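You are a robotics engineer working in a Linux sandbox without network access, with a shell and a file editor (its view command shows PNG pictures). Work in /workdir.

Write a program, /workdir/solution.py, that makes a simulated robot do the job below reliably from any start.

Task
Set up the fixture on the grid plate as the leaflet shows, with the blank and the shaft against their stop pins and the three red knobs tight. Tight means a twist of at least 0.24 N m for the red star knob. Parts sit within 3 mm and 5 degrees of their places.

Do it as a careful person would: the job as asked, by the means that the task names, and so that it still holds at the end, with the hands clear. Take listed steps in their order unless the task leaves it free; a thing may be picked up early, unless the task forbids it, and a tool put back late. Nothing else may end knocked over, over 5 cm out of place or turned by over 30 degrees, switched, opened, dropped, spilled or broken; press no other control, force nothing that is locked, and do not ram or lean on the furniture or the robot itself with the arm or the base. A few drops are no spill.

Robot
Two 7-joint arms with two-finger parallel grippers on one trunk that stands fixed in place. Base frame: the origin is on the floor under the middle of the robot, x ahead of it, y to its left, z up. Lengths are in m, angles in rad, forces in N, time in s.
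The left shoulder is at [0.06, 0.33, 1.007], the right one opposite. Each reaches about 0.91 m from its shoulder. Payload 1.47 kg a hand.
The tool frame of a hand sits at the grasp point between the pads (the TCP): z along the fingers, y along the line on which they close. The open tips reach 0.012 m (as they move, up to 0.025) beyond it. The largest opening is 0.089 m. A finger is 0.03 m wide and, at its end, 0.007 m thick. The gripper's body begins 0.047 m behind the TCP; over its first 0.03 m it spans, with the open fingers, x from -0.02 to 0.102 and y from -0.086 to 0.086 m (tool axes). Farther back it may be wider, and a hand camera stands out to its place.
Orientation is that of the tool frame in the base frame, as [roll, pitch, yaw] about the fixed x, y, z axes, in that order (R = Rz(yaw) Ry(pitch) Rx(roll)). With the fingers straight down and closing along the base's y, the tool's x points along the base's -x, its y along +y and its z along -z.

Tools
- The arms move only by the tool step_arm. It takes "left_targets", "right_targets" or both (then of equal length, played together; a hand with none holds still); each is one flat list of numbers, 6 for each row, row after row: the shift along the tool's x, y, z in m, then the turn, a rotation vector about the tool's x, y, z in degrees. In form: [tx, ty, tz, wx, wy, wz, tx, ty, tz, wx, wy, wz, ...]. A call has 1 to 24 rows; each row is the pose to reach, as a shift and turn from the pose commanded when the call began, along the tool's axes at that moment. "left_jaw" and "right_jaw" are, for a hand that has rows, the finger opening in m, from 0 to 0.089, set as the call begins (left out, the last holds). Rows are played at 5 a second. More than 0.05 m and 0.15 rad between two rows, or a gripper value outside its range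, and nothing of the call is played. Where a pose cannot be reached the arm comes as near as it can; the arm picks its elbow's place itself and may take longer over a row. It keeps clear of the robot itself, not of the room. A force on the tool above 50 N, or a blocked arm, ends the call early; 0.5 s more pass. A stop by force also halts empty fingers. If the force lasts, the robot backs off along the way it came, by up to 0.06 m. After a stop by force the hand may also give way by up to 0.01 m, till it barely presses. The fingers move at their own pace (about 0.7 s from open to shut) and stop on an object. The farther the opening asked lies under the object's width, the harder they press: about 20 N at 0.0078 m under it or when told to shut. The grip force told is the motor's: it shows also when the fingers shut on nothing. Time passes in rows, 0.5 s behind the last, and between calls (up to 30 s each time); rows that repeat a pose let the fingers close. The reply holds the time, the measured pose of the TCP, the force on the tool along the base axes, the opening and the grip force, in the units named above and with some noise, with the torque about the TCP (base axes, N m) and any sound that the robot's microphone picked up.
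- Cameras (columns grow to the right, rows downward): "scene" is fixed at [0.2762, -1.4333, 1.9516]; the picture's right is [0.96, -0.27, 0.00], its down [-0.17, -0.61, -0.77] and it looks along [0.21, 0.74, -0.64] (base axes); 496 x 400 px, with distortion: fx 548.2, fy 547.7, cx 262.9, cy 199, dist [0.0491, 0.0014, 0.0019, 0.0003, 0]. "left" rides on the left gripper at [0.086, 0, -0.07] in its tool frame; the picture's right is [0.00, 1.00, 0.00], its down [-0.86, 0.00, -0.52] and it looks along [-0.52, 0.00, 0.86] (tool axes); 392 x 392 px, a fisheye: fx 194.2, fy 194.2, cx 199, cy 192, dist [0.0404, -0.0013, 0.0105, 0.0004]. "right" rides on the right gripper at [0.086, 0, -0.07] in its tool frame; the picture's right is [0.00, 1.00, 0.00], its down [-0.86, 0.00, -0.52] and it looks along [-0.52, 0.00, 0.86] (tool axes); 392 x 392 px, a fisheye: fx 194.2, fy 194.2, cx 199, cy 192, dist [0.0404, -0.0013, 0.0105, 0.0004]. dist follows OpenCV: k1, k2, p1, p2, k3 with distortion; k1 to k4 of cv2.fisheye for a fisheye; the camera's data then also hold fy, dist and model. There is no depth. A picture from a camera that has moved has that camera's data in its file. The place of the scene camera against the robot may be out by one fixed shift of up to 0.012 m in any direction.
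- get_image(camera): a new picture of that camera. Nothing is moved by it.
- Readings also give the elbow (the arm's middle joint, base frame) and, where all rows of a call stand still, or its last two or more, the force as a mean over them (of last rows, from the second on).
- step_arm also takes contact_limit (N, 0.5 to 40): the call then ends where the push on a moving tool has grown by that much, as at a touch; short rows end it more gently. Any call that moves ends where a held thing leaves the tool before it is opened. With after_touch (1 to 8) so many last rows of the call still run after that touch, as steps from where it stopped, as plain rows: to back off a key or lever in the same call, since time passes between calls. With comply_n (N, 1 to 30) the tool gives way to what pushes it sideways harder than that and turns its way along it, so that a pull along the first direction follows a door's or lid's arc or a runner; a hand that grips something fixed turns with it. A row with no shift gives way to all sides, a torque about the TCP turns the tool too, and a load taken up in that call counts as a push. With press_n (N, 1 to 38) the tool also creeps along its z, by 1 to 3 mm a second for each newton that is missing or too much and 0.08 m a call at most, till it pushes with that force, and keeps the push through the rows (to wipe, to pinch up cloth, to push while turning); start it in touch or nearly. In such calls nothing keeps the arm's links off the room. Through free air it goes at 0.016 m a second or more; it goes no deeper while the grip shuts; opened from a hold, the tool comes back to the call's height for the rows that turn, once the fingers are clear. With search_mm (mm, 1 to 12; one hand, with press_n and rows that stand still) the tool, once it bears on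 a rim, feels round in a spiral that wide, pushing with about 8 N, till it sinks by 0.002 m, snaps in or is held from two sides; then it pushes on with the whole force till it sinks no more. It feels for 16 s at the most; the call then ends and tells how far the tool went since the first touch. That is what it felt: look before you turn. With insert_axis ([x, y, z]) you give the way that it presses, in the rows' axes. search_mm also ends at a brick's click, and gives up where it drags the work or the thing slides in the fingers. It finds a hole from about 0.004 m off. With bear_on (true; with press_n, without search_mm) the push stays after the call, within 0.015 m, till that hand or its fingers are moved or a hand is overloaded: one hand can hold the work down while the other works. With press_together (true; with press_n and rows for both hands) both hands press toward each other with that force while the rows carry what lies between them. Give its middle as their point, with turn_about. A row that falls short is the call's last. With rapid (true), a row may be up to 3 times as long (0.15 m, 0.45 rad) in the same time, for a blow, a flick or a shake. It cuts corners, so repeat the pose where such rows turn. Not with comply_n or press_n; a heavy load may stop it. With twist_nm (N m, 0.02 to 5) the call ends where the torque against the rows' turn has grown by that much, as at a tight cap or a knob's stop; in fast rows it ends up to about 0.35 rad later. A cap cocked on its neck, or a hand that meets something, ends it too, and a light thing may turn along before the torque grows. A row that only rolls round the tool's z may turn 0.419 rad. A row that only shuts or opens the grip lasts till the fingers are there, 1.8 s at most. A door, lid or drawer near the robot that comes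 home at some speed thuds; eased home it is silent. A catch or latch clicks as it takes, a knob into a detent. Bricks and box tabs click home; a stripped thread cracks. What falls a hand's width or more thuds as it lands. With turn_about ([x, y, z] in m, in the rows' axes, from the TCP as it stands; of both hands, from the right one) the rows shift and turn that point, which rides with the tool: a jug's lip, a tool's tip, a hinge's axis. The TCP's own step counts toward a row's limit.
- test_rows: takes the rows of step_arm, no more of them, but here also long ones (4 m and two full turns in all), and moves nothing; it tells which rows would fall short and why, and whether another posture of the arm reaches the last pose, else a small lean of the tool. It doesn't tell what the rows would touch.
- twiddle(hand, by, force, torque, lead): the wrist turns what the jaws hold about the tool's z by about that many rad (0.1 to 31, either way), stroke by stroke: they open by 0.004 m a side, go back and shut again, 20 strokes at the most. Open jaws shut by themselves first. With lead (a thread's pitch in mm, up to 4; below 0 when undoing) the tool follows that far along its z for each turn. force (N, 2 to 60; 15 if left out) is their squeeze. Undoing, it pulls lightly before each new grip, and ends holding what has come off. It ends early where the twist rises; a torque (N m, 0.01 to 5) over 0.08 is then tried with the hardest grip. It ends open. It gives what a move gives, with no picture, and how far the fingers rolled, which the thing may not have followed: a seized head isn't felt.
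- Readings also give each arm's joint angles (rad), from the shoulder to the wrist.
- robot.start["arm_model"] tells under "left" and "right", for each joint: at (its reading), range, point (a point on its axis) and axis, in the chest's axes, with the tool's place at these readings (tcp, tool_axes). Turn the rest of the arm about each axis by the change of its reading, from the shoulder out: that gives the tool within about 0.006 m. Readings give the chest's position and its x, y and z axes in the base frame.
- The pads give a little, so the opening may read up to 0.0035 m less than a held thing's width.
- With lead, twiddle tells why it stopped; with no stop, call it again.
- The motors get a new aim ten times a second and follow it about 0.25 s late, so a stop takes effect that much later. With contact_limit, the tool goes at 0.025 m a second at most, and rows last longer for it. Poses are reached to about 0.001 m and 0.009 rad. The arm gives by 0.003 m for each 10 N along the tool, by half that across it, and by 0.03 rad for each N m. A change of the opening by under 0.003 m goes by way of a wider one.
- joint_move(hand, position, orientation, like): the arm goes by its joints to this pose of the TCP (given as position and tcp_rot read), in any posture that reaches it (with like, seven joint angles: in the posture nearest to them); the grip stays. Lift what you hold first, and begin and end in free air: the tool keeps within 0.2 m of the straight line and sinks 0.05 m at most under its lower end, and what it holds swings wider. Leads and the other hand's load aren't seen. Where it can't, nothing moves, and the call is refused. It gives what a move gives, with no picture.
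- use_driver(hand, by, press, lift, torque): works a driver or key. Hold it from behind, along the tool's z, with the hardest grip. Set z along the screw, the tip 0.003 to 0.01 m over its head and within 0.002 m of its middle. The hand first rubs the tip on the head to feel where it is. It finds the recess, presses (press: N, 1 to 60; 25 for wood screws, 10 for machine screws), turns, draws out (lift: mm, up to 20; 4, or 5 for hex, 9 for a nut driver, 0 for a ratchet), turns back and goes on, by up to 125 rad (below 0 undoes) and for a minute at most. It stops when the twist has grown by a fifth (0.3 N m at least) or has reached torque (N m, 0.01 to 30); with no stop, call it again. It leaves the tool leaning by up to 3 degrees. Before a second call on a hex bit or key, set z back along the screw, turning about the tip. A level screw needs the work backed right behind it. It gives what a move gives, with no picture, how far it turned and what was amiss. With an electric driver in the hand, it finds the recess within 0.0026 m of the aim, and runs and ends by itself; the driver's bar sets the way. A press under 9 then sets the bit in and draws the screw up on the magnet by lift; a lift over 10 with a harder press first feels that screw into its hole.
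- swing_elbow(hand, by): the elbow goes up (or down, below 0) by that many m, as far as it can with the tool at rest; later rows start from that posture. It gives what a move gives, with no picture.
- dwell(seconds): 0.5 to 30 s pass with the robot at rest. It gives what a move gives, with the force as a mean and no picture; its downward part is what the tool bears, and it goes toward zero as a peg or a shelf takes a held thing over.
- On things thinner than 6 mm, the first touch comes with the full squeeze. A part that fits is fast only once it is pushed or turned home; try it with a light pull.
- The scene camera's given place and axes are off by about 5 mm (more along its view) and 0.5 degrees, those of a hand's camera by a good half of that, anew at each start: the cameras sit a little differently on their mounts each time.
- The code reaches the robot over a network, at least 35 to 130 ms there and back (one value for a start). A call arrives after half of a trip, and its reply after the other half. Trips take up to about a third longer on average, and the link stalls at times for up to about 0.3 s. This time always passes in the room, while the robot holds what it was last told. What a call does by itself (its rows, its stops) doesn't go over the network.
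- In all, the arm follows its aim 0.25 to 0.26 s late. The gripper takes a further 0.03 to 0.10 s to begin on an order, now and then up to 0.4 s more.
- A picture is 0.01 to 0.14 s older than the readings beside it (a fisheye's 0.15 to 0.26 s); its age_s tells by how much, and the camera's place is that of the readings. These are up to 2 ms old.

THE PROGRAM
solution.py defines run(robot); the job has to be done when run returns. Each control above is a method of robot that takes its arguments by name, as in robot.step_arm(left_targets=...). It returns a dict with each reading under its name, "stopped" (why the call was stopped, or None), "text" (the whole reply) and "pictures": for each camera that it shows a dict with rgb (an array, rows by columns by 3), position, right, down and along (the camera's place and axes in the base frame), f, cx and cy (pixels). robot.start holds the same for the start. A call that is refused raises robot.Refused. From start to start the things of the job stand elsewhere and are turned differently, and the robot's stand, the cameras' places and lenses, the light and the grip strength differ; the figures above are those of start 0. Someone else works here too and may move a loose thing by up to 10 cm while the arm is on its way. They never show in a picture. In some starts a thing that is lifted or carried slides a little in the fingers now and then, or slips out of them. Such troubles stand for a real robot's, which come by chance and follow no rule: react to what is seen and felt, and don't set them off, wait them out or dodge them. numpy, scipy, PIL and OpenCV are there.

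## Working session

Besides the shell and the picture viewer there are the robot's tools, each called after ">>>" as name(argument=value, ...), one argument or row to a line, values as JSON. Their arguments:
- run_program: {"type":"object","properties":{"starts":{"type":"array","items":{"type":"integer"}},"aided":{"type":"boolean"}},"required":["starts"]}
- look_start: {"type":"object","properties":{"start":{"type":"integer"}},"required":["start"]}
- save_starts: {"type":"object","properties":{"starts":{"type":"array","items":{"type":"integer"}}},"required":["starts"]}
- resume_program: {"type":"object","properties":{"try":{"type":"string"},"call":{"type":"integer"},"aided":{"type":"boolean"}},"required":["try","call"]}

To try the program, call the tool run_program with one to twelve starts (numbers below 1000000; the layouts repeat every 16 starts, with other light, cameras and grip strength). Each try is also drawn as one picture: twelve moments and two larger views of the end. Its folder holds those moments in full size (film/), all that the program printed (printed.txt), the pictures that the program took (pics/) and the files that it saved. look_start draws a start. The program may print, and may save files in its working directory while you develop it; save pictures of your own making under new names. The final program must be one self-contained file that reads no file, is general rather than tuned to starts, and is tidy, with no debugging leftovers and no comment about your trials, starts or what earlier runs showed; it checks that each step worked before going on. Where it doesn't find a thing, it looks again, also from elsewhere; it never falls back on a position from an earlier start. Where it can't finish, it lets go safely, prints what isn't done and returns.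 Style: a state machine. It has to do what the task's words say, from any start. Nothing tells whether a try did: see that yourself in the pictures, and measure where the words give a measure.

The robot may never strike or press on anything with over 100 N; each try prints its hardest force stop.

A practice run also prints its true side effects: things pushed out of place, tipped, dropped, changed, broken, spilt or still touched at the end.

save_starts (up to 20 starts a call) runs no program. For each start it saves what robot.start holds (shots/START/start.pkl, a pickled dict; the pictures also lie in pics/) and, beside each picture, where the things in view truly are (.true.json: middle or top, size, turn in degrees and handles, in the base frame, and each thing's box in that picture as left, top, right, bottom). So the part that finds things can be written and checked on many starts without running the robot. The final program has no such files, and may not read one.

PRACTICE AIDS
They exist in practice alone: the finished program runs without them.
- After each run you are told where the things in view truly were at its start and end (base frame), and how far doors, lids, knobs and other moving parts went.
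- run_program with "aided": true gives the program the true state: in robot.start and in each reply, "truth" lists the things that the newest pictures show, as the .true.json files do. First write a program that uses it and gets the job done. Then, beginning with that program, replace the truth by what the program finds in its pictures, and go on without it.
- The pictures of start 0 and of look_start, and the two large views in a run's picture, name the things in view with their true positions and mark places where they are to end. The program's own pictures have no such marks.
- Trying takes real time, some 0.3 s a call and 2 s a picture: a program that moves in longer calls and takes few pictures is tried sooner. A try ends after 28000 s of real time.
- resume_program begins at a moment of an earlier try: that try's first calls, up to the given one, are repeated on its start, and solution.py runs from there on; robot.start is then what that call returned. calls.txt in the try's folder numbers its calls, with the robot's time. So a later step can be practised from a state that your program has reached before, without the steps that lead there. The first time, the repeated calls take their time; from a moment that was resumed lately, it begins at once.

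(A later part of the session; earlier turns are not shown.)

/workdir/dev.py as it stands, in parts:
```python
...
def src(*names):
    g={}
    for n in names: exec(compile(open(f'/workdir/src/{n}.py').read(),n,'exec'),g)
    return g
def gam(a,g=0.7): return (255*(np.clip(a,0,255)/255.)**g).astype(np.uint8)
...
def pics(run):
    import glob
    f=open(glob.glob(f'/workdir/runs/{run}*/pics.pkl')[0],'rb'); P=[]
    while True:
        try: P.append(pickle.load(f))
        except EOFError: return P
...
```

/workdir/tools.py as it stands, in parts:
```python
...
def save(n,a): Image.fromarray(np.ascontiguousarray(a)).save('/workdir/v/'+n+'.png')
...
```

```bash
cd /workdir && ls && wc -l src/*.py && cat src/a_head.py src/b_view.py
```

```text
base.py
build.py
cal005.pkl
dev.py
e0.py
e1.py
kin.py
pics
runs
shots
solution.py
src
start0
t1.py
t2.py
t3.py
tools.py
v
   77 src/a_head.py
  136 src/b_view.py
   73 src/c_plate.py
  212 src/d_parts.py
  116 src/e_arm.py
   27 src/x_debug.py
  641 total
import cv2
import numpy as np
from scipy.optimize import least_squares
from scipy.spatial.transform import Rotation

UP = np.array([0.0, 0.0, 1.0])
FLIP = np.diag([1.0, -1.0, -1.0])

# The leaflet's plan. Holes are (row, column) from the plate's middle: rows count away from
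# the robot, columns to its left.
PITCH = 0.030
PAD_HOLES = [(1, 3), (0, 2), (-1, 3)]
PIN_HOLES = [(3, -1), (2, 2), (1, 4), (-1, 4)]
POST_HOLES = [(3, 3), (0, -3), (-3, 3)]
VEE_HOLES = [(1, 0), (1, -2), (-1, 0), (-1, -2)]
STUDS = [(2, 3), (0, -2), (-2, 3)]
RINGS = {'red': PAD_HOLES, 'blue': PIN_HOLES, 'yellow': POST_HOLES}
PLUGS = [(i, j) for i in range(-3, 4) for j in range(-4, 5)
         if (i, j) not in PAD_HOLES + PIN_HOLES + POST_HOLES + VEE_HOLES + STUDS]


def unit(v):
    v = np.asarray(v, float)
    return v / np.maximum(np.linalg.norm(v, axis=-1, keepdims=True), 1e-12)


def turn(rotvec):
    return Rotation.from_rotvec(rotvec).as_matrix()


def yawed(degrees):
    return turn(np.radians(degrees) * UP)


def wrap(degrees, period=360.0):
    return (degrees + period / 2) % period - period / 2


class Pose:
    """A rigid frame: origin p and axes R (as columns)."""

    def __init__(self, p=(0, 0, 0), R=None):
        self.p = np.array(p, float)
        self.R = np.eye(3) if R is None else np.array(R, float)

    def __mul__(self, other):
        return Pose(self.p + self.R @ other.p, self.R @ other.R)

    def __call__(self, points):
        return np.asarray(points, float) @ self.R.T + self.p

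    def inv(self):
        return Pose(-self.R.T @ self.p, self.R.T)

    def shifted(self, by):
        return Pose(self.p + by, self.R)

    def turned(self, rotvec, about=None):
        R = turn(rotvec)
        about = self.p if about is None else about
        return Pose(about + R @ (self.p - about), R @ self.R)

    @property
    def yaw(self):
        return np.degrees(np.arctan2(self.R[1, 0], self.R[0, 0]))

    @property
    def tilt(self):
        return np.degrees(np.arccos(np.clip(self.R[2, 2], -1, 1)))


def flat(x, y, z, yaw=0.0):
    return Pose((x, y, z), yawed(yaw))


def hole(ij, z=0.0):
    return np.array([ij[0] * PITCH, ij[1] * PITCH, z])


# ---------------------------------------------------------------- pictures

def tip_depth(opening):
    """How far the fingertips stand beyond the TCP: they swing on links as they close."""
    sine = (0.03547 - (0.089 - opening) / 2) / 0.055
    return 0.055 * np.sqrt(1 - sine ** 2) - 0.030


def box_corners(low, high):
    return np.array([[x, y, z] for x in (low[0], high[0]) for y in (low[1], high[1])
                     for z in (low[2], high[2])])


def sample(image, uv):
    """Bilinear samples of an image at pixel positions of any shape."""
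    shape = uv.shape[:-1]
    uv = uv.reshape(-1, 2).astype(np.float32)
    count = len(uv)
    uv = np.pad(uv, ((0, -count % 512 or 512 * (count == 0)), (0, 0))).reshape(-1, 512, 2)
    out = cv2.remap(image, uv[..., 0], uv[..., 1], cv2.INTER_LINEAR, borderMode=cv2.BORDER_REPLICATE)
    return out.reshape(-1, *image.shape[2:])[:count].reshape(*shape, *image.shape[2:])


def camera_pose(picture):
    axes = np.column_stack([picture['right'], picture['down'], picture['along']])
    return Pose(picture['position'], Rotation.from_matrix(axes).as_matrix())


class View:
    """A picture with its lens and place. For a hand camera it knows what the gripper hides."""

    def __init__(self, picture, tool=None, mount=None, opening=0.089):
        self.focal = np.array([picture['f'], picture.get('fy', picture['f'])])
        self.centre = np.array([picture['cx'], picture['cy']])
        self.dist = np.array(picture['dist'], float)
        self.fisheye = picture['model'] == 'fisheye'
        self.tool, self.opening = tool, opening
        self.camera = camera_pose(picture) if tool is None else tool * mount
        rgb = picture['rgb'].astype(np.float32)
        self.clear = self._clear_mask(rgb.shape[:2])
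        self.rgb = self._balanced(rgb)
        self.soft = cv2.GaussianBlur(np.sqrt(self.rgb + 0.05), (0, 0), 0.6)

    def _clear_mask(self, shape):
        mask = np.zeros(shape, np.uint8)
        mask[2:-2, 2:-2] = 1
        if self.tool is None:
            return mask
        v, u = np.indices(shape)
        mask[np.hypot(u - self.centre[0], v - self.centre[1]) > 1.10 * self.focal[0]] = 0
        mask[int(self.centre[1] + 0.60 * self.focal[1]):] = 0
        half, tip = self.opening / 2, tip_depth(self.opening)
        for side in (-1, 1):
            for low, high in (((-0.016, half - 0.0005, tip - 0.040), (0.016, half + 0.010, tip + 0.001)),
                              ((-0.018, half, -0.060), (0.018, half + 0.024, tip - 0.036)),
                              ((-0.018, half, -0.060), (0.018, 0.090, tip - 0.050))):
                corners = box_corners(low, high) * [1, side, 1]
                hull = cv2.convexHull(np.round(self.project(self.tool(corners))).astype(np.int32))
                cv2.fillConvexPoly(mask, hull, 0)
        return cv2.erode(mask, np.ones((3, 3), np.uint8))

    def _balanced(self, rgb):
        """The picture scaled so that its commonest colour, the grey of the bench, is (1, 1, 1)."""
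        pixels = rgb[self.clear > 0][::3] + 2.0
        tint = np.log(pixels[:, [0, 2]] / pixels[:, [1]])
        counts, a, b = np.histogram2d(*tint.T, bins=60, range=[(-0.7, 0.5), (-0.5, 0.7)])
        i, j = np.unravel_index(cv2.GaussianBlur(counts, (0, 0), 1.5).argmax(), counts.shape)
        grey = np.linalg.norm(tint - [a[i] + 0.01, b[j] + 0.01], axis=1) < 0.08
        return ((rgb + 2.0) / np.median(pixels[grey], axis=0)).astype(np.float32)

    def project(self, points, camera=None):
        camera = camera or self.camera
        x, y, z = np.moveaxis((np.asarray(points) - camera.p) @ camera.R, -1, 0)
        k = self.dist
        if self.fisheye:
            r = np.maximum(np.hypot(x, y), 1e-9)
            theta = np.arctan2(r, z)
            t2 = np.minimum(theta, 1.6) ** 2
            scale = theta * (1 + t2 * (k[0] + t2 * (k[1] + t2 * (k[2] + t2 * k[3])))) / r
        else:
            z = np.maximum(z, 1e-3)
            r2 = (x * x + y * y) / (z * z)
            scale = (1 + r2 * (k[0] + r2 * k[1])) / z
        return np.stack([x * scale, y * scale], -1) * self.focal + self.centre

    def sees(self, uv):
        pixel = np.clip(np.round(uv).astype(int), 0, np.array(self.clear.shape[::-1]) - 1)
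        return self.clear[pixel[..., 1], pixel[..., 0]] > 0

    def from_above(self, x, y, z):
        """The picture laid onto the level z over the grid x, y; and where that is in view."""
        grid = np.stack([*np.meshgrid(x, y, indexing='ij'), np.full((len(x), len(y)), z)], -1)
        uv = self.project(grid)
        return sample(self.rgb, uv), self.sees(uv)


def colourfulness(rgb, colour):
    """How strongly balanced pixels show a colour: 0 for grey, about 1 for the pure paint."""
    r, g, b = np.moveaxis(np.log(rgb + 0.12), -1, 0)
    strength = {'red': (r - np.maximum(g, b)) - np.maximum(g - b - 0.1, 0),
                'blue': b - np.maximum(r, g),
                'yellow': np.minimum(r, g) - b - np.maximum(r - g - 0.15, 0),
                'wood': np.minimum(r - g, g - b + 0.05) * 2.5}[colour]
    return np.clip(strength / 0.45, 0, 1)


def circle(centre, radius, count):
    """Points and tangents of a level circle."""
    angle = (np.arange(count) + 0.5) * 2 * np.pi / count
    radial = np.column_stack([np.cos(angle), np.sin(angle), 0 * angle])
    return np.asarray(centre) + radius * radial, np.cross(UP, radial)


def find_edges(view, points, tangents, reach):
    """For points on a model's outline: the picture's edge within `reach` pixels across it.

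    Returns the edge's pixel, the direction across it, and a weight (0 where there is none).
    """
    uv = view.project(points)
    along = unit(view.project(points + 2e-4 * tangents) - uv)
    across = along[:, ::-1] * [1, -1]
    steps = np.arange(-reach - 1.0, reach + 1.01, 0.5)
    spots = uv[:, None] + steps[:, None] * across[:, None]
    profile = sum(sample(view.soft, spots + s * along[:, None]) for s in (-0.8, 0, 0.8)) / 3
    slope = np.sqrt(np.mean((profile[:, 2:] - profile[:, :-2]) ** 2, -1))
    steps = steps[1:-1]
    peak = (slope[:, 1:-1] >= slope[:, :-2]) & (slope[:, 1:-1] > slope[:, 2:])
    merit = peak * np.sqrt(slope[:, 1:-1]) * np.exp(-0.5 * (steps[1:-1] / reach) ** 2)
    best, rows = merit.argmax(1) + 1, np.arange(len(uv))
    before, here, after = (slope[rows, best + k] for k in (-1, 0, 1))
    offset = steps[best] + 0.25 * np.clip((after - before) / np.maximum(2 * here - before - after, 1e-6), -1, 1)
    found = uv + offset[:, None] * across
    weight = np.clip((here - 0.012) / 0.03, 0, 1) * peak.any(1) * view.sees(uv) * view.sees(found)
    return found, across, weight
```

```bash
cd /workdir && cat src/c_plate.py src/d_parts.py
```

```text
# ---------------------------------------------------------------- the plate and the cameras

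BENCH_GUESS = 0.74
PLATE_THICKNESS = 0.020
PLATE_HALF = np.array([0.114, 0.144])
PLUG_RADIUS, RING_RADIUS = 0.0055, 0.009


def spot_plate(view):
    """The plate's rough pose from the pattern of its coloured rings, or None."""
    cell, level = 0.002, BENCH_GUESS + PLATE_THICKNESS
    x, y = np.arange(0.35, 1.1, cell), np.arange(-0.6, 0.6, cell)
    rgb, seen = view.from_above(x, y, level)
    evidence = {}
    for colour in RINGS:
        paint = colourfulness(rgb, colour) * seen
        spots = cv2.GaussianBlur(paint, (0, 0), 2.5) - 1.5 * cv2.GaussianBlur(paint, (0, 0), 8)
        evidence[colour] = np.clip(spots, 0, 0.12) / 0.12
    best = (0.0, None)
    for yaw in np.arange(-30, 30.1, 2.0):
        score = 0
        for colour, holes in RINGS.items():
            for ij in holes:
                dx, dy, _ = yawed(yaw) @ hole(ij) / cell
                score = score + cv2.warpAffine(evidence[colour], np.float32([[1, 0, -dy], [0, 1, -dx]]), (len(y), len(x)))
        score = cv2.GaussianBlur(score, (0, 0), 1)
        i, j = np.unravel_index(score.argmax(), score.shape)
        if score[i, j] > best[0]:
            best = (score[i, j], flat(x[i], y[j], level, yaw))
    return best[1] if best[0] > 4.0 else None


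def plate_marks():
    """Outlines of the plate's rings and plugs, in its own frame."""
    rings = [circle(hole(ij), RING_RADIUS, 24) for holes in RINGS.values() for ij in holes]
    plugs = [circle(hole(ij), PLUG_RADIUS, 12) for ij in PLUGS]
    return (np.vstack(part) for part in zip(*rings, *plugs))


def calibrate(views, plate, mounts):
    """Fits the plate's pose and the hand cameras' mounts to pictures of the plate.

    views maps each hand to its pictures. Returns the plate, the mounts and the misfit in pixels.
    """
    points, tangents = plate_marks()
    hands = list(views)

    def unpack(x):
        fitted = {h: mounts[h] * Pose(x[4 + 6 * k:7 + 6 * k], turn(x[7 + 6 * k:10 + 6 * k])) for k, h in enumerate(hands)}
        return plate.turned(x[3] * UP).shifted(x[:3]), fitted

    x = np.zeros(4 + 6 * len(hands))
    spread = np.r_[0.02, 0.02, 0.02, 0.1, np.tile([0.003] * 3 + [0.006] * 3, len(hands))]
    for reach in (6, 4, 2.5, 1.5, 1.5):
        pose, fitted = unpack(x)
        matches = []
        for hand in hands:
            for view in views[hand]:
                view.camera = view.tool * fitted[hand]
                found, across, weight = find_edges(view, pose(points), tangents @ pose.R.T, reach)
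                keep = weight > 0.2
                matches.append((hand, view, points[keep], found[keep], across[keep], weight[keep]))

        def misfit(x):
            pose, fitted = unpack(x)
            return np.concatenate([w * np.sum((view.project(pose(p), view.tool * fitted[h]) - uv) * n, 1)
                                   for h, view, p, uv, n, w in matches] + [x / spread])

        result = least_squares(misfit, x, loss='cauchy', f_scale=reach / 3, x_scale=spread)
        x = result.x
    return (*unpack(x), np.median(np.abs(result.fun)))


# ---------------------------------------------------------------- the parts

PEG_LENGTH, PEG_RADIUS = 0.012, 0.005
STUD_HEIGHT, STUD_RADIUS = 0.068, 0.004
CLAMP_LEVEL = 0.048
RACK_THICKNESS = 0.020
EDGE_SPACING = 0.002


class Shape:
    """A rigid thing as edges (each between two faces) and round barrels, for finding it in pictures."""

    def __init__(self):
        self.edges = np.zeros((0, 4, 3))
        self.barrels = []

    def _add(self, points, tangents, face_a, face_b):
        rows = np.stack(np.broadcast_arrays(points, tangents, face_a, face_b), 1)
        self.edges = np.vstack([self.edges, rows])
        return self

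    def line(self, a, b, face_a, face_b):
        a, b = np.asarray(a, float), np.asarray(b, float)
        count = max(2, int(np.linalg.norm(b - a) / EDGE_SPACING))
        share = (np.arange(count)[:, None] + 0.5) / count
        return self._add(a + share * (b - a), unit(b - a), unit(face_a), unit(face_b))

    def prism(self, profile, half, axes):
        """A counter-clockwise profile in the first two of the axes, drawn out along the third."""
        axes = np.array(axes, float)
        corners = np.array(profile) @ axes[:2]
        sides = [np.array([q[1] - p[1], p[0] - q[0]]) @ axes[:2] for p, q in zip(profile, profile[1:] + profile[:1])]
        for k, corner in enumerate(corners):
            self.line(corner - half * axes[2], corner + half * axes[2], sides[k - 1], sides[k])
            for end in (axes[2], -axes[2]):
                self.line(corner + half * end, corners[(k + 1) % len(corners)] + half * end, sides[k], end)
        return self

    def box(self, half_x, half_y, height):
        return self.prism([(-half_x, 0), (half_x, 0), (half_x, height), (-half_x, height)], half_y, np.eye(3)[[0, 2, 1]])

    def ring(self, frame, radius, z, cap=0, bore=False):
        """A circle round the frame's z: the rim of a cap (+1 top, -1 bottom), a bore, or a painted line."""
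        points, tangents = circle((0, 0, z), radius, max(16, int(2 * np.pi * radius / EDGE_SPACING)))
        outward = np.cross(tangents, UP) @ frame.R.T
        face = cap * frame.R[:, 2] if cap else outward
        return self._add(frame(points), tangents @ frame.R.T, face if bore else outward, face)

    def cylinder(self, radius, low, high, frame=Pose(), top=True):
        self.barrels.append((frame, radius, low, high))
        self.ring(frame, radius, low, cap=-1)
        return self.ring(frame, radius, high, cap=1) if top else self

    def outline(self, pose, eye):
        """Points and tangents (base frame) of the edges that face the eye."""
        eye = pose.inv()(eye)
        sight = unit(eye - self.edges[:, 0])
        facing = np.maximum(np.sum(sight * self.edges[:, 2], 1), np.sum(sight * self.edges[:, 3], 1)) > 0.05
        points, tangents = [self.edges[facing, 0]], [self.edges[facing, 1]]
        for frame, radius, low, high in self.barrels:
            x, y, _ = frame.inv()(eye)
            if np.hypot(x, y) > 1.5 * radius:
                z = np.arange(low + EDGE_SPACING / 2, high, EDGE_SPACING)
                for angle in np.arctan2(y, x) + np.array([-1, 1]) * np.arccos(radius / np.hypot(x, y)):
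                    points.append(frame(np.outer(z, UP) + radius * np.array([np.cos(angle), np.sin(angle), 0])))
                    tangents.append(np.tile(frame.R[:, 2], (len(z), 1)))
        return pose(np.vstack(points)), np.vstack(tangents) @ pose.R.T


class Kind:
    """A kind of part. Its origin is in the middle of the face it stands on (the shaft's is on its axis).

    low and high bound its body; period is the turn about z after which it looks the same (0: any).
    """

    def __init__(self, name, shape, low, high, period, colour=None, band=None, pegs=()):
        self.name, self.shape, self.period, self.colour, self.band = name, shape, period, colour, band
        self.low, self.high = np.array(low), np.array(high)
        self.pegs = [np.array(p, float) for p in pegs]
        for peg in self.pegs:
            shape.cylinder(PEG_RADIUS, -PEG_LENGTH, 0, Pose(peg), top=False)


def banded(name, radius, height, colour, band):
    shape = Shape().cylinder(radius, 0, height - 0.0005)
    for z in band:
        shape.ring(Pose(), radius, z)
    return Kind(name, shape, (-radius, -radius, 0), (radius, radius, height), 0, colour, band, [(0, 0, 0)])


PAD = banded('rest pad', 0.012, 0.012, 'red', (0.003, 0.008))
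PIN = banded('stop pin', 0.008, 0.028, 'blue', (0.018, 0.023))
POST = banded('heel post', 0.009, 0.048, 'yellow', (0.037, 0.043))
VEE = Kind('vee block',
           Shape().prism([(-0.038, 0), (0.038, 0), (0.038, 0.0275), (0.016, 0.0275), (0, 0.012), (-0.016, 0.0275),
                          (-0.038, 0.0275)], 0.010, np.eye(3)[[1, 2, 0]]),
           (-0.010, -0.038, 0), (0.010, 0.038, 0.028), 180, pegs=[(0, -PITCH, 0), (0, PITCH, 0)])
BLANK = Kind('blank', Shape().box(0.050, 0.028, 0.036), (-0.050, -0.028, 0), (0.050, 0.028, 0.036), 180)
SHAFT = Kind('shaft', Shape().cylinder(0.015, -0.070, 0.070, Pose(R=turn([0, np.pi / 2, 0]))),
             (-0.070, -0.015, -0.015), (0.070, 0.015, 0.015), 180)
STRAP = Kind('strap clamp',
             Shape().prism([(-0.040, 0), (0.036, 0), (0.036, 0.005), (0.016, 0.012), (-0.040, 0.012)], 0.012,
                           np.eye(3)[[0, 2, 1]]).ring(Pose(), 0.004, 0.012, cap=1, bore=True)
             .ring(Pose(), 0.004, 0, cap=-1, bore=True),
             (-0.040, -0.012, 0), (0.036, 0.012, 0.012), 360)
KNOB = Kind('star knob',
            Shape().cylinder(0.0172, 0.008, 0.021).ring(Pose(), 0.004, 0.022, cap=1, bore=True)
            .ring(Pose(), 0.004, 0, cap=-1, bore=True),
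            (-0.018, -0.018, 0), (0.018, 0.018, 0.022), 0, 'red')
RACK = Kind('rack', Shape().box(0.082, 0.1237, RACK_THICKNESS), (-0.082, -0.124, 0), (0.082, 0.124, RACK_THICKNESS), 180, 'wood')
CRADLE = Kind('cradle', Shape().box(0.080, 0.025, 0.012), (-0.080, -0.025, 0), (0.080, 0.025, 0.012), 180, 'wood')
RACK_SLOTS = ([(PAD, (-0.058, y)) for y in (0.102, 0.051, 0.0)] + [(PIN, (-0.058, y)) for y in (-0.051, -0.102)]
              + [(PIN, (0.0, y)) for y in (0.102, 0.051)] + [(POST, (0.0, y)) for y in (0.0, -0.051, -0.102)]
              + [(VEE, (0.060, y)) for y in (0.060, -0.060)])

SLIDE = np.eye(6)[[0, 1]]
SLIDE_AND_TURN = np.eye(6)[[0, 1, 5]]


def fit(kind, pose, views, freedoms=SLIDE_AND_TURN, reaches=(4, 2.5, 1.5, 1.5), floor=None, hidden=None):
    """Moves the pose along the freedoms (rows: shift, turn) till its outline lies on the pictures' edges.

    Edges under the level `floor`, or that `hidden` says cannot be seen, are left out.
    Returns the pose and the share of its outline that the pictures bear out.
    """
    support = 0.0
    for reach in reaches:
        slopes, offsets, weights, shown = [], [], [], 0
        for view in views:
            points, tangents = kind.shape.outline(pose, view.camera.p)
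            keep = view.sees(view.project(points))
            if floor is not None:
                keep &= points[:, 2] > floor + 0.001
            if hidden is not None:
                keep &= ~hidden(points, view.camera.p)
            points, tangents = points[keep], tangents[keep]
            if not len(points):
                continue
            found, across, weight = find_edges(view, points, tangents, reach)
            uv = view.project(points)
            moved = [points + 1e-4 * (f[:3] + np.cross(f[3:], points - pose.p)) for f in freedoms]
            slopes.append(np.column_stack([np.sum((view.project(m) - uv) * across, 1) / 1e-4 for m in moved]))
            offsets.append(np.sum((found - uv) * across, 1))
            weights.append(weight)
            shown += len(points)
        if shown < 12:
            return pose, 0.0
        slopes, offsets, weights = np.vstack(slopes), np.concatenate(offsets), np.concatenate(weights)
        stiffness = np.diag([0.3 / 0.003 ** 2 if np.any(f[:3]) else 0.3 / 0.1 ** 2 for f in freedoms])
        step = np.zeros(len(freedoms))
        for _ in range(6):
            w = weights / (1 + ((offsets - slopes @ step) / (reach / 3)) ** 2)
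            step = np.linalg.solve((slopes.T * w) @ slopes + stiffness, (slopes.T * w) @ offsets)
        twist = step @ freedoms
        pose = pose.turned(twist[3:]).shifted(twist[:3])
        support = np.sum(weights * (np.abs(offsets - slopes @ step) < 1.0)) / shown
    return pose, support


class EdgeMap:
    """The edges of some pictures laid onto one level, with their direction as a doubled angle."""

    CELL = 0.0015

    def __init__(self, views, level, low, high):
        self.x, self.y = (np.arange(a, b, self.CELL) for a, b in zip(low, high))
        total, count = 0, 0
        for view in views:
            rgb, seen = view.from_above(self.x, self.y, level)
            soft = cv2.GaussianBlur(np.sqrt(rgb + 0.05), (0, 0), 0.7)
            dx, dy = (cv2.Sobel(soft, cv2.CV_32F, *order) / 8 for order in ((0, 1), (1, 0)))
            xx, xy, yy = (np.mean(a * b, -1) for a, b in ((dx, dx), (dx, dy), (dy, dy)))
            seen = cv2.erode(seen.astype(np.uint8), np.ones((5, 5), np.uint8))
            total = total + np.dstack([xx - yy, 2 * xy]) * (seen / (xx + yy + 0.012 ** 2))[..., None]
            count = count + seen
        self.field = (total / np.maximum(count, 1)[..., None]).astype(np.float32)

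    def match(self, points, tangents):
        """For each place of the map, how well an outline (relative to that place) lies on edges."""
        size = int(np.abs(points[:, :2]).max() / self.CELL) + 2
        kernel = np.zeros((2 * size + 1, 2 * size + 1, 2), np.float32)
        i, j = (np.round(points[:, :2] / self.CELL).astype(int) + size).T
        tx, ty = unit(tangents[:, :2]).T
        np.add.at(kernel, (i, j), np.column_stack([ty * ty - tx * tx, -2 * tx * ty]) / len(points))
        return sum(cv2.filter2D(self.field[..., c], -1, kernel[..., c], borderType=cv2.BORDER_CONSTANT) for c in (0, 1))


def hunt(kind, rest, views, low, high, count=6, period=None):
    """The likeliest poses of a kind within a rectangle, lying as the pose `rest` does but for x, y and yaw."""
    period = kind.period if period is None else period
    points, tangents = kind.shape.outline(rest, rest.p + 5 * UP)
    keep = (np.abs(tangents[:, 2]) < 0.8) & (points[:, 2] > np.median(points[:, 2]) - 0.009)
    points, tangents = points[keep], tangents[keep]
    margin = np.abs(points - rest.p)[:, :2].max()
    edges = EdgeMap(views, np.median(points[:, 2]), np.array(low[:2]) - margin, np.array(high[:2]) + margin)
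    yaws = np.arange(0, period, np.clip(np.degrees(0.0035 / margin), 2, 10)) if period else [0.0]
    best, best_yaw = np.full(edges.field.shape[:2], -1.0), np.zeros(edges.field.shape[:2])
    for yaw in yaws:
        R = yawed(yaw)
        score = edges.match((points - rest.p) @ R.T, tangents @ R.T)
        best_yaw[score > best] = yaw
        best = np.maximum(best, score)
    x, y = np.meshgrid(edges.x, edges.y, indexing='ij')
    best[(x < low[0]) | (x > high[0]) | (y < low[1]) | (y > high[1])] = -1
    poses = []
    for _ in range(count):
        at = np.unravel_index(best.argmax(), best.shape)
        poses.append((Pose((x[at], y[at], rest.p[2]), yawed(best_yaw[at]) @ rest.R), best[at]))
        best[np.hypot(x - x[at], y - y[at]) < 0.012] = -1
    return poses
```

```bash
cd /workdir && cat src/e_arm.py src/x_debug.py build.py e0.py e1.py dev.py tools.py kin.py
```

```text
# ---------------------------------------------------------------- the arms

class Trouble(Exception):
    """A step did not go as meant."""


def lean(yaw, tilt, roll=0.0):
    """Tool axes with the fingers tilted from straight down toward the heading yaw (degrees).

    The hand camera is then on the far, raised side.
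    """
    return Rotation.from_euler('ZYX', [yaw, -tilt, roll], degrees=True).as_matrix() @ FLIP


def lean_of(R):
    yaw, pitch, roll = Rotation.from_matrix(R @ FLIP).as_euler('ZYX', degrees=True)
    return np.array([yaw, -pitch, roll])


def angle_between(a, b):
    return np.degrees(Rotation.from_matrix(a.R @ b.R.T).magnitude())


class Arm:
    """One arm with its gripper and camera."""

    def __init__(self, robot, name):
        self.robot, self.name = robot, name
        self.side = 1 if name == 'left' else -1
        self.reading = robot.start
        self.aim = self.pose
        self.shoulder = np.array(robot.start['chest position']) + robot.start['arm_model'][name]['point'][0]
        self.given_mount = self.mount = None

    def read(self, what):
        return self.reading[f'{self.name}_{what}']

    @property
    def pose(self):
        return Pose(self.read('position'), Rotation.from_euler('xyz', self.read('tcp_rot')).as_matrix())

    @property
    def opening(self):
        return self.read('opening')

    @property
    def force(self):
        return np.array(self.read('wrist_force'))

    @property
    def torque(self):
        return np.array(self.read('ft_torque'))

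    def play(self, poses, jaw=None, **options):
        """One step_arm call through the poses. Returns why it was stopped, or None."""
        back = self.aim.inv()
        rows = [back * pose for pose in poses]
        call = {f'{self.name}_targets': [float(v) for row in rows for v in
                                         (*row.p, *Rotation.from_matrix(row.R).as_rotvec(degrees=True))]}
        if jaw is not None:
            call[f'{self.name}_jaw'] = float(np.clip(jaw, 0, 0.089))
        self.reading = self.robot.step_arm(**call, **options)
        stopped = self.reading['stopped']
        astray = np.linalg.norm(self.pose.p - poses[-1].p) > 0.006 or angle_between(self.pose, poses[-1]) > 3
        self.aim = self.pose if stopped or astray or 'press_n' in options else poses[-1]
        return stopped or ('fell short' if astray and 'press_n' not in options else None)

    def path(self, goals, step):
        """Rows along straight lines through the goals, easing in and out of each."""
        poses, start = [], self.aim
        for goal in goals:
            a, b = lean_of(start.R), lean_of(goal.R)
            size = max(np.linalg.norm(goal.p - start.p) / step, np.linalg.norm(b - a) / 7.5, 1e-6)
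            count = int(np.ceil(size)) + (size > 1.5)
            shares = np.ones(count)
            if size > 1.5:
                shares[[0, -1]] = 0.5
            poses += [Pose(start.p + t * (goal.p - start.p), lean(*(a + t * (b - a))))
                      for t in np.cumsum(shares) / shares.sum()]
            start = goal
        return poses

    def follow(self, goals, step=0.045, jaw=None, rest=1, **options):
        """Moves through the goals. Returns why it was stopped, or None."""
        poses = self.path(goals, step)
        poses += poses[-1:] * rest
        for first in range(0, len(poses), 24):
            stopped = self.play(poses[first:first + 24], jaw, **options)
            if stopped:
                return stopped
        return None

    def go(self, *goals, **options):
        """Moves through free air."""
        stopped = self.follow(goals, **options)
        if stopped:
            raise Trouble(f'{self.name} arm: {stopped}')

    def unfold(self, goal):
        """Goes by the joints into the elbow-up posture with the wrist in the middle of its range."""
        self.reading = self.robot.joint_move(hand=self.name, position=[float(v) for v in goal.p],
                                             orientation=[float(v) for v in Rotation.from_matrix(goal.R).as_euler('xyz')],
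                                             like=[0.0, 0.2, 0.0, 1.7, 0.0, 1.0, 0.0])
        self.aim = self.pose if self.reading['stopped'] else goal

    def wait(self, seconds=0.5):
        self.reading = self.robot.dwell(seconds=seconds)

    def look(self):
        """A picture from the hand's camera; the arm should have come to rest."""
        picture = self.robot.get_image(camera=self.name)['pictures'][self.name]
        if self.mount is None:
            self.given_mount = self.mount = self.pose.inv() * camera_pose(picture)
        return View(picture, camera_pose(picture) * self.given_mount.inv(), self.mount, self.opening)


import pickle, builtins
_log = open('log.txt', 'w')
def print(*a): builtins.print(*a, file=_log, flush=True)
np.set_printoptions(precision=4, suppress=True, linewidth=200)
class Spy:
    """dev only: logs calls, keeps pictures"""
    def __init__(s, robot):
        s.r = robot; s.start = robot.start; s.Refused = robot.Refused; s.last = robot.start; s.n = 0; s.f = open('pics.pkl', 'wb'); s.np = 0; s.tag = ''; s.truth = robot.start.get('truth')
    def __getattr__(s, name):
        fn = getattr(s.r, name)
        def call(**kw):
            r = fn(**kw); s.n += 1
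            if name == 'get_image':
                h = kw['camera']; p = dict(r['pictures'][h]); p.update(cam=h, tag=s.tag, n=s.n, truth=r.get('truth'), state={k: v for k, v in s.last.items() if k not in ('pictures', 'text', 'truth', 'arm_model')})
                s.truth = r.get('truth'); pickle.dump(p, s.f); s.f.flush(); print(f'  #{s.n} pic {s.np} {h}'); s.np += 1
                return r
            s.last = r
            h = kw.get('hand') or ('left' if 'left_targets' in kw else 'right' if 'right_targets' in kw else getattr(s, 'h', 'right')); s.h = h
            if h + '_position' not in r: print(f'  #{s.n}', name, r['text']); return r
            R = Rotation.from_euler('xyz', r[h + '_tcp_rot']).as_matrix()
            opt = {k: (np.round(v, 4).tolist() if not isinstance(v, str) else v) for k, v in kw.items() if not k.endswith('targets') and k not in ('hand', 'like', 'position', 'orientation')}
            extra = [l for l in r['text'].split('\n') if not l.startswith(('t:', 'left_', 'right_', 'chest', 'left joints', 'right joints')) and l != r['stopped']]
            print(f"  #{s.n} {r['t']} {name[:4]} {h[0]} n{len(kw.get(h + '_targets', [])) // 6} {r[h + '_position']} {np.round(lean_of(R), 1).tolist()} F{r[h + '_wrist_force']} T{r[h + '_ft_torque']} o{r[h + '_opening']} g{r[h + '_grasp_force']} q4={r[h + '_joint angles'][3]}", opt or '', r['stopped'] or '', extra or '')
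            return r
        return call
import sys,glob,os
# usage: build.py [experiment.py]   (final: build.py --final)
parts=sorted(p for p in glob.glob('/workdir/src/*.py') if not os.path.basename(p).startswith('x_'))
text=''.join(open(p).read() for p in parts)
if '--final' not in sys.argv:
    text+=open('/workdir/src/x_debug.py').read()
    for a in sys.argv[1:]: text+='\n'+open(a).read()
open('/workdir/solution.py','w').write(text); compile(text,'solution.py','exec'); print(len(text.split('\n')),'lines')
def prep(robot,hands=('right','left')):
    A={h:Arm(robot,h) for h in ('left','right')}
    for a in A.values(): a.unfold(Pose([0.62,0.4*a.side,0.98],lean(0,25)))
    V={}
    for h,views in (('right',[([0.68,-0.10,0.92],20,30),([0.66,-0.08,0.90],-40,10),([0.66,-0.10,0.90],80,10),([0.70,-0.10,0.88],20,45)]),
                    ('left',[([0.68,-0.03,0.92],-25,30),([0.65,-0.01,0.90],30,15),([0.65,-0.01,0.90],-85,15),([0.70,-0.03,0.88],-25,45)])):
        if h not in hands: continue
        a=A[h]; V[h]=[]
        for p,y,t in views: a.go(Pose(p,lean(y,t)),rest=4); V[h].append(a.look())
        a.go(Pose([0.62,0.0,0.98],lean(0,25)),Pose([0.62,0.4*a.side,0.98],lean(0,25)))
    plate,m,e=calibrate(V,spot_plate(V[hands[0]][0]),{h:A[h].mount for h in V})
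    print('plate',plate.p,plate.yaw,e)
    for h in m: A[h].mount=m[h]; print(h,m[h].p,Rotation.from_matrix(m[h].R).as_rotvec())
    return A,plate
def run(robot):
    robot=Spy(robot); A,plate=prep(robot); a=A['right']
    for p,y,t in (([0.58,-0.36,0.91],0,28),([0.74,-0.44,0.91],-10,30),([0.72,-0.33,0.91],10,30)):
        a.go(Pose(p,lean(y,t)),rest=3); a.look()
    a=A['left']
    for p,y,t in (([0.62,0.26,0.92],0,28),([0.56,0.22,0.88],0,30)):
        a.go(Pose(p,lean(y,t)),rest=3); a.look()
import pickle,sys,numpy as np,cv2,json
from tools import up,save,load
def src(*names):
    g={}
    for n in names: exec(compile(open(f'/workdir/src/{n}.py').read(),n,'exec'),g)
    return g
def gam(a,g=0.7): return (255*(np.clip(a,0,255)/255.)**g).astype(np.uint8)
def setup(g,run,start):
    Pose=g['Pose']; from scipy.spatial.transform import Rotation as Rot
    P=pickle.load(open(f'/workdir/runs/{run}/pics.pkl','rb'))
    d=load(start%16); nom={}
    for h in ('left','right'):
        T=Pose(d[h+'_position'],Rot.from_euler('xyz',d[h+'_tcp_rot']).as_matrix())
        nom[h]=T.inv()*g['camera_pose'](d['pictures'][h])
    def view(i,m=nom):
        p=P[i];h=p['cam']
        return g['View'](p,g['camera_pose'](p)*nom[h].inv(),m[h],p['state'][h+'_opening'])
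    return P,nom,view
def pics(run):
    import glob
    f=open(glob.glob(f'/workdir/runs/{run}*/pics.pkl')[0],'rb'); P=[]
    while True:
        try: P.append(pickle.load(f))
        except EOFError: return P
def setup2(g,run,start):
    Pose=g['Pose']; from scipy.spatial.transform import Rotation as Rot
    P=pics(run); nom={}
    for h in ('left','right'):
        M=[Pose(p['state'][h+'_position'],Rot.from_euler('xyz',p['state'][h+'_tcp_rot']).as_matrix()).inv()*g['camera_pose'](p) for p in P if p['cam']==h][:1]
        if M: nom[h]=M[0]
    def view(i,m=nom):
        p=P[i];h=p['cam']
        return g['View'](p,g['camera_pose'](p)*nom[h].inv(),m[h],p['state'][h+'_opening'])
    return P,nom,view

def truth0(s):
    seen={}
    for c in ('scene','left','right'):
        for t in json.load(open(f'/workdir/shots/{s%16}/pics/000_{c}.true.json'))['things']: seen[(t['name'],tuple(t['centre']))]=t
    return list(seen.values())
def draw(view,items,k=3,g=0.7):
    im=up(gam(view.rgb*100,g),k).copy()
    for kind,pose in items:
        p,_=kind.shape.outline(pose,view.camera.p)
        for u,v in (view.project(p)+0.5)*k-0.5: cv2.circle(im,(int(round(u)),int(round(v))),0 if k<4 else 1,(0,255,0),-1)
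    return im
import pickle, numpy as np, cv2, json
from PIL import Image
def load(s): return pickle.load(open(f'/workdir/shots/{s}/start.pkl','rb'))
def up(a,k): return cv2.resize(a,None,fx=k,fy=k,interpolation=cv2.INTER_CUBIC)
def save(n,a): Image.fromarray(np.ascontiguousarray(a)).save('/workdir/v/'+n+'.png')
def project(p,P):
    P=np.asarray(P,float); d=P-p['position']
    x=d@p['right']; y=d@p['down']; z=d@p['along']
    k=p['dist']
    if p['model']=='fisheye':
        r=np.hypot(x,y); th=np.arctan2(r,z); t2=th*th
        s=th*(1+t2*(k[0]+t2*(k[1]+t2*(k[2]+t2*k[3]))))/np.maximum(r,1e-12)
        u,v=x*s,y*s
    else:
        a,b=x/z,y/z; r2=a*a+b*b; s=1+r2*(k[0]+r2*(k[1]+r2*k[4]))
        u=a*s+2*k[2]*a*b+k[3]*(r2+2*a*a); v=b*s+k[2]*(r2+2*b*b)+2*k[3]*a*b
    return np.stack([p['f']*u+p['cx'],p['fy']*v+p['cy']],-1)
def ortho(p,x0,x1,y0,y1,z,res):
    # image up = +x, image left=+y
    xs=np.arange(x1,x0,-res); ys=np.arange(y1,y0,-res)
    X,Y=np.meshgrid(xs,ys,indexing='ij')
    uv=project(p,np.stack([X,Y,np.full_like(X,z)],-1)).astype(np.float32)
    return cv2.remap(p['rgb'],uv[...,0],uv[...,1],cv2.INTER_CUBIC)
import numpy as np
from scipy.spatial.transform import Rotation as Rot
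def rodr(a,t):
    K=np.array([[0,-a[2],a[1]],[a[2],0,-a[0]],[-a[1],a[0],0]])
    return np.eye(3)+np.sin(t)*K+(1-np.cos(t))*K@K
class Kin:
    def __init__(s,m,chest):
        s.at=np.array(m['at']); s.lo,s.hi=np.array(m['range']).T
        s.pt=np.array(m['point'])+chest; s.ax=np.array(m['axis']); s.ax/=np.linalg.norm(s.ax,axis=1)[:,None]
        s.tcp=np.array(m['tcp'])+chest; s.R=np.array(m['tool_axes']).T
    def fk(s,q,jac=False):
        R=np.eye(3); t=np.zeros(3); P=[];A=[]
        for i in range(7):
            P.append(R@s.pt[i]+t); A.append(R@s.ax[i])
            Ri=rodr(s.ax[i],q[i]-s.at[i]); t=t+R@(s.pt[i]-Ri@s.pt[i]); R=R@Ri
        p=R@s.tcp+t; P=np.array(P); A=np.array(A)
        if jac: return p,R@s.R,np.vstack([np.cross(A,p-P).T,A.T]),P
        return p,R@s.R
    def ik(s,p,R,q,n=100):
        q=np.array(q,float)
        for k in range(n):
            a,B,J,_=s.fk(q,True)
            e=np.r_[p-a,Rot.from_matrix(R@B.T).as_rotvec()*0.3]; J[3:]*=0.3
            if np.linalg.norm(e)<1e-5: break
            dq=J.T@np.linalg.solve(J@J.T+1e-4*np.eye(6),e)
            q=np.clip(q+dq/max(1,np.abs(dq).max()/0.3),s.lo,s.hi)
        return q,np.linalg.norm(e)
```

View /workdir/start0/pics/000_scene.png

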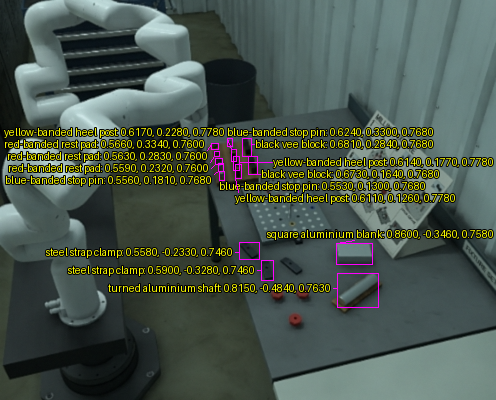

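```bash
cd /workdir && ls runs v | head -80; cat > t4.py <<'E'
from dev import *
g=src('a_head','b_view','c_plate','d_parts','e_arm')
ims=[]
for s in (7,11):
    P=pics(f'007_start{s}')
    ims.append(np.hstack([gam(P[i]['rgb'],0.8) for i in (8,9,10,11,12)]))
save('a',np.vstack(ims))
E
python3 t4.py
```

```text
runs:
002_start5
003_start0
004_start0
005_start4
006_start4
007_start11
007_start13
007_start24
007_start42
007_start60
007_start7

v:
a.png
b.png
c.png
```

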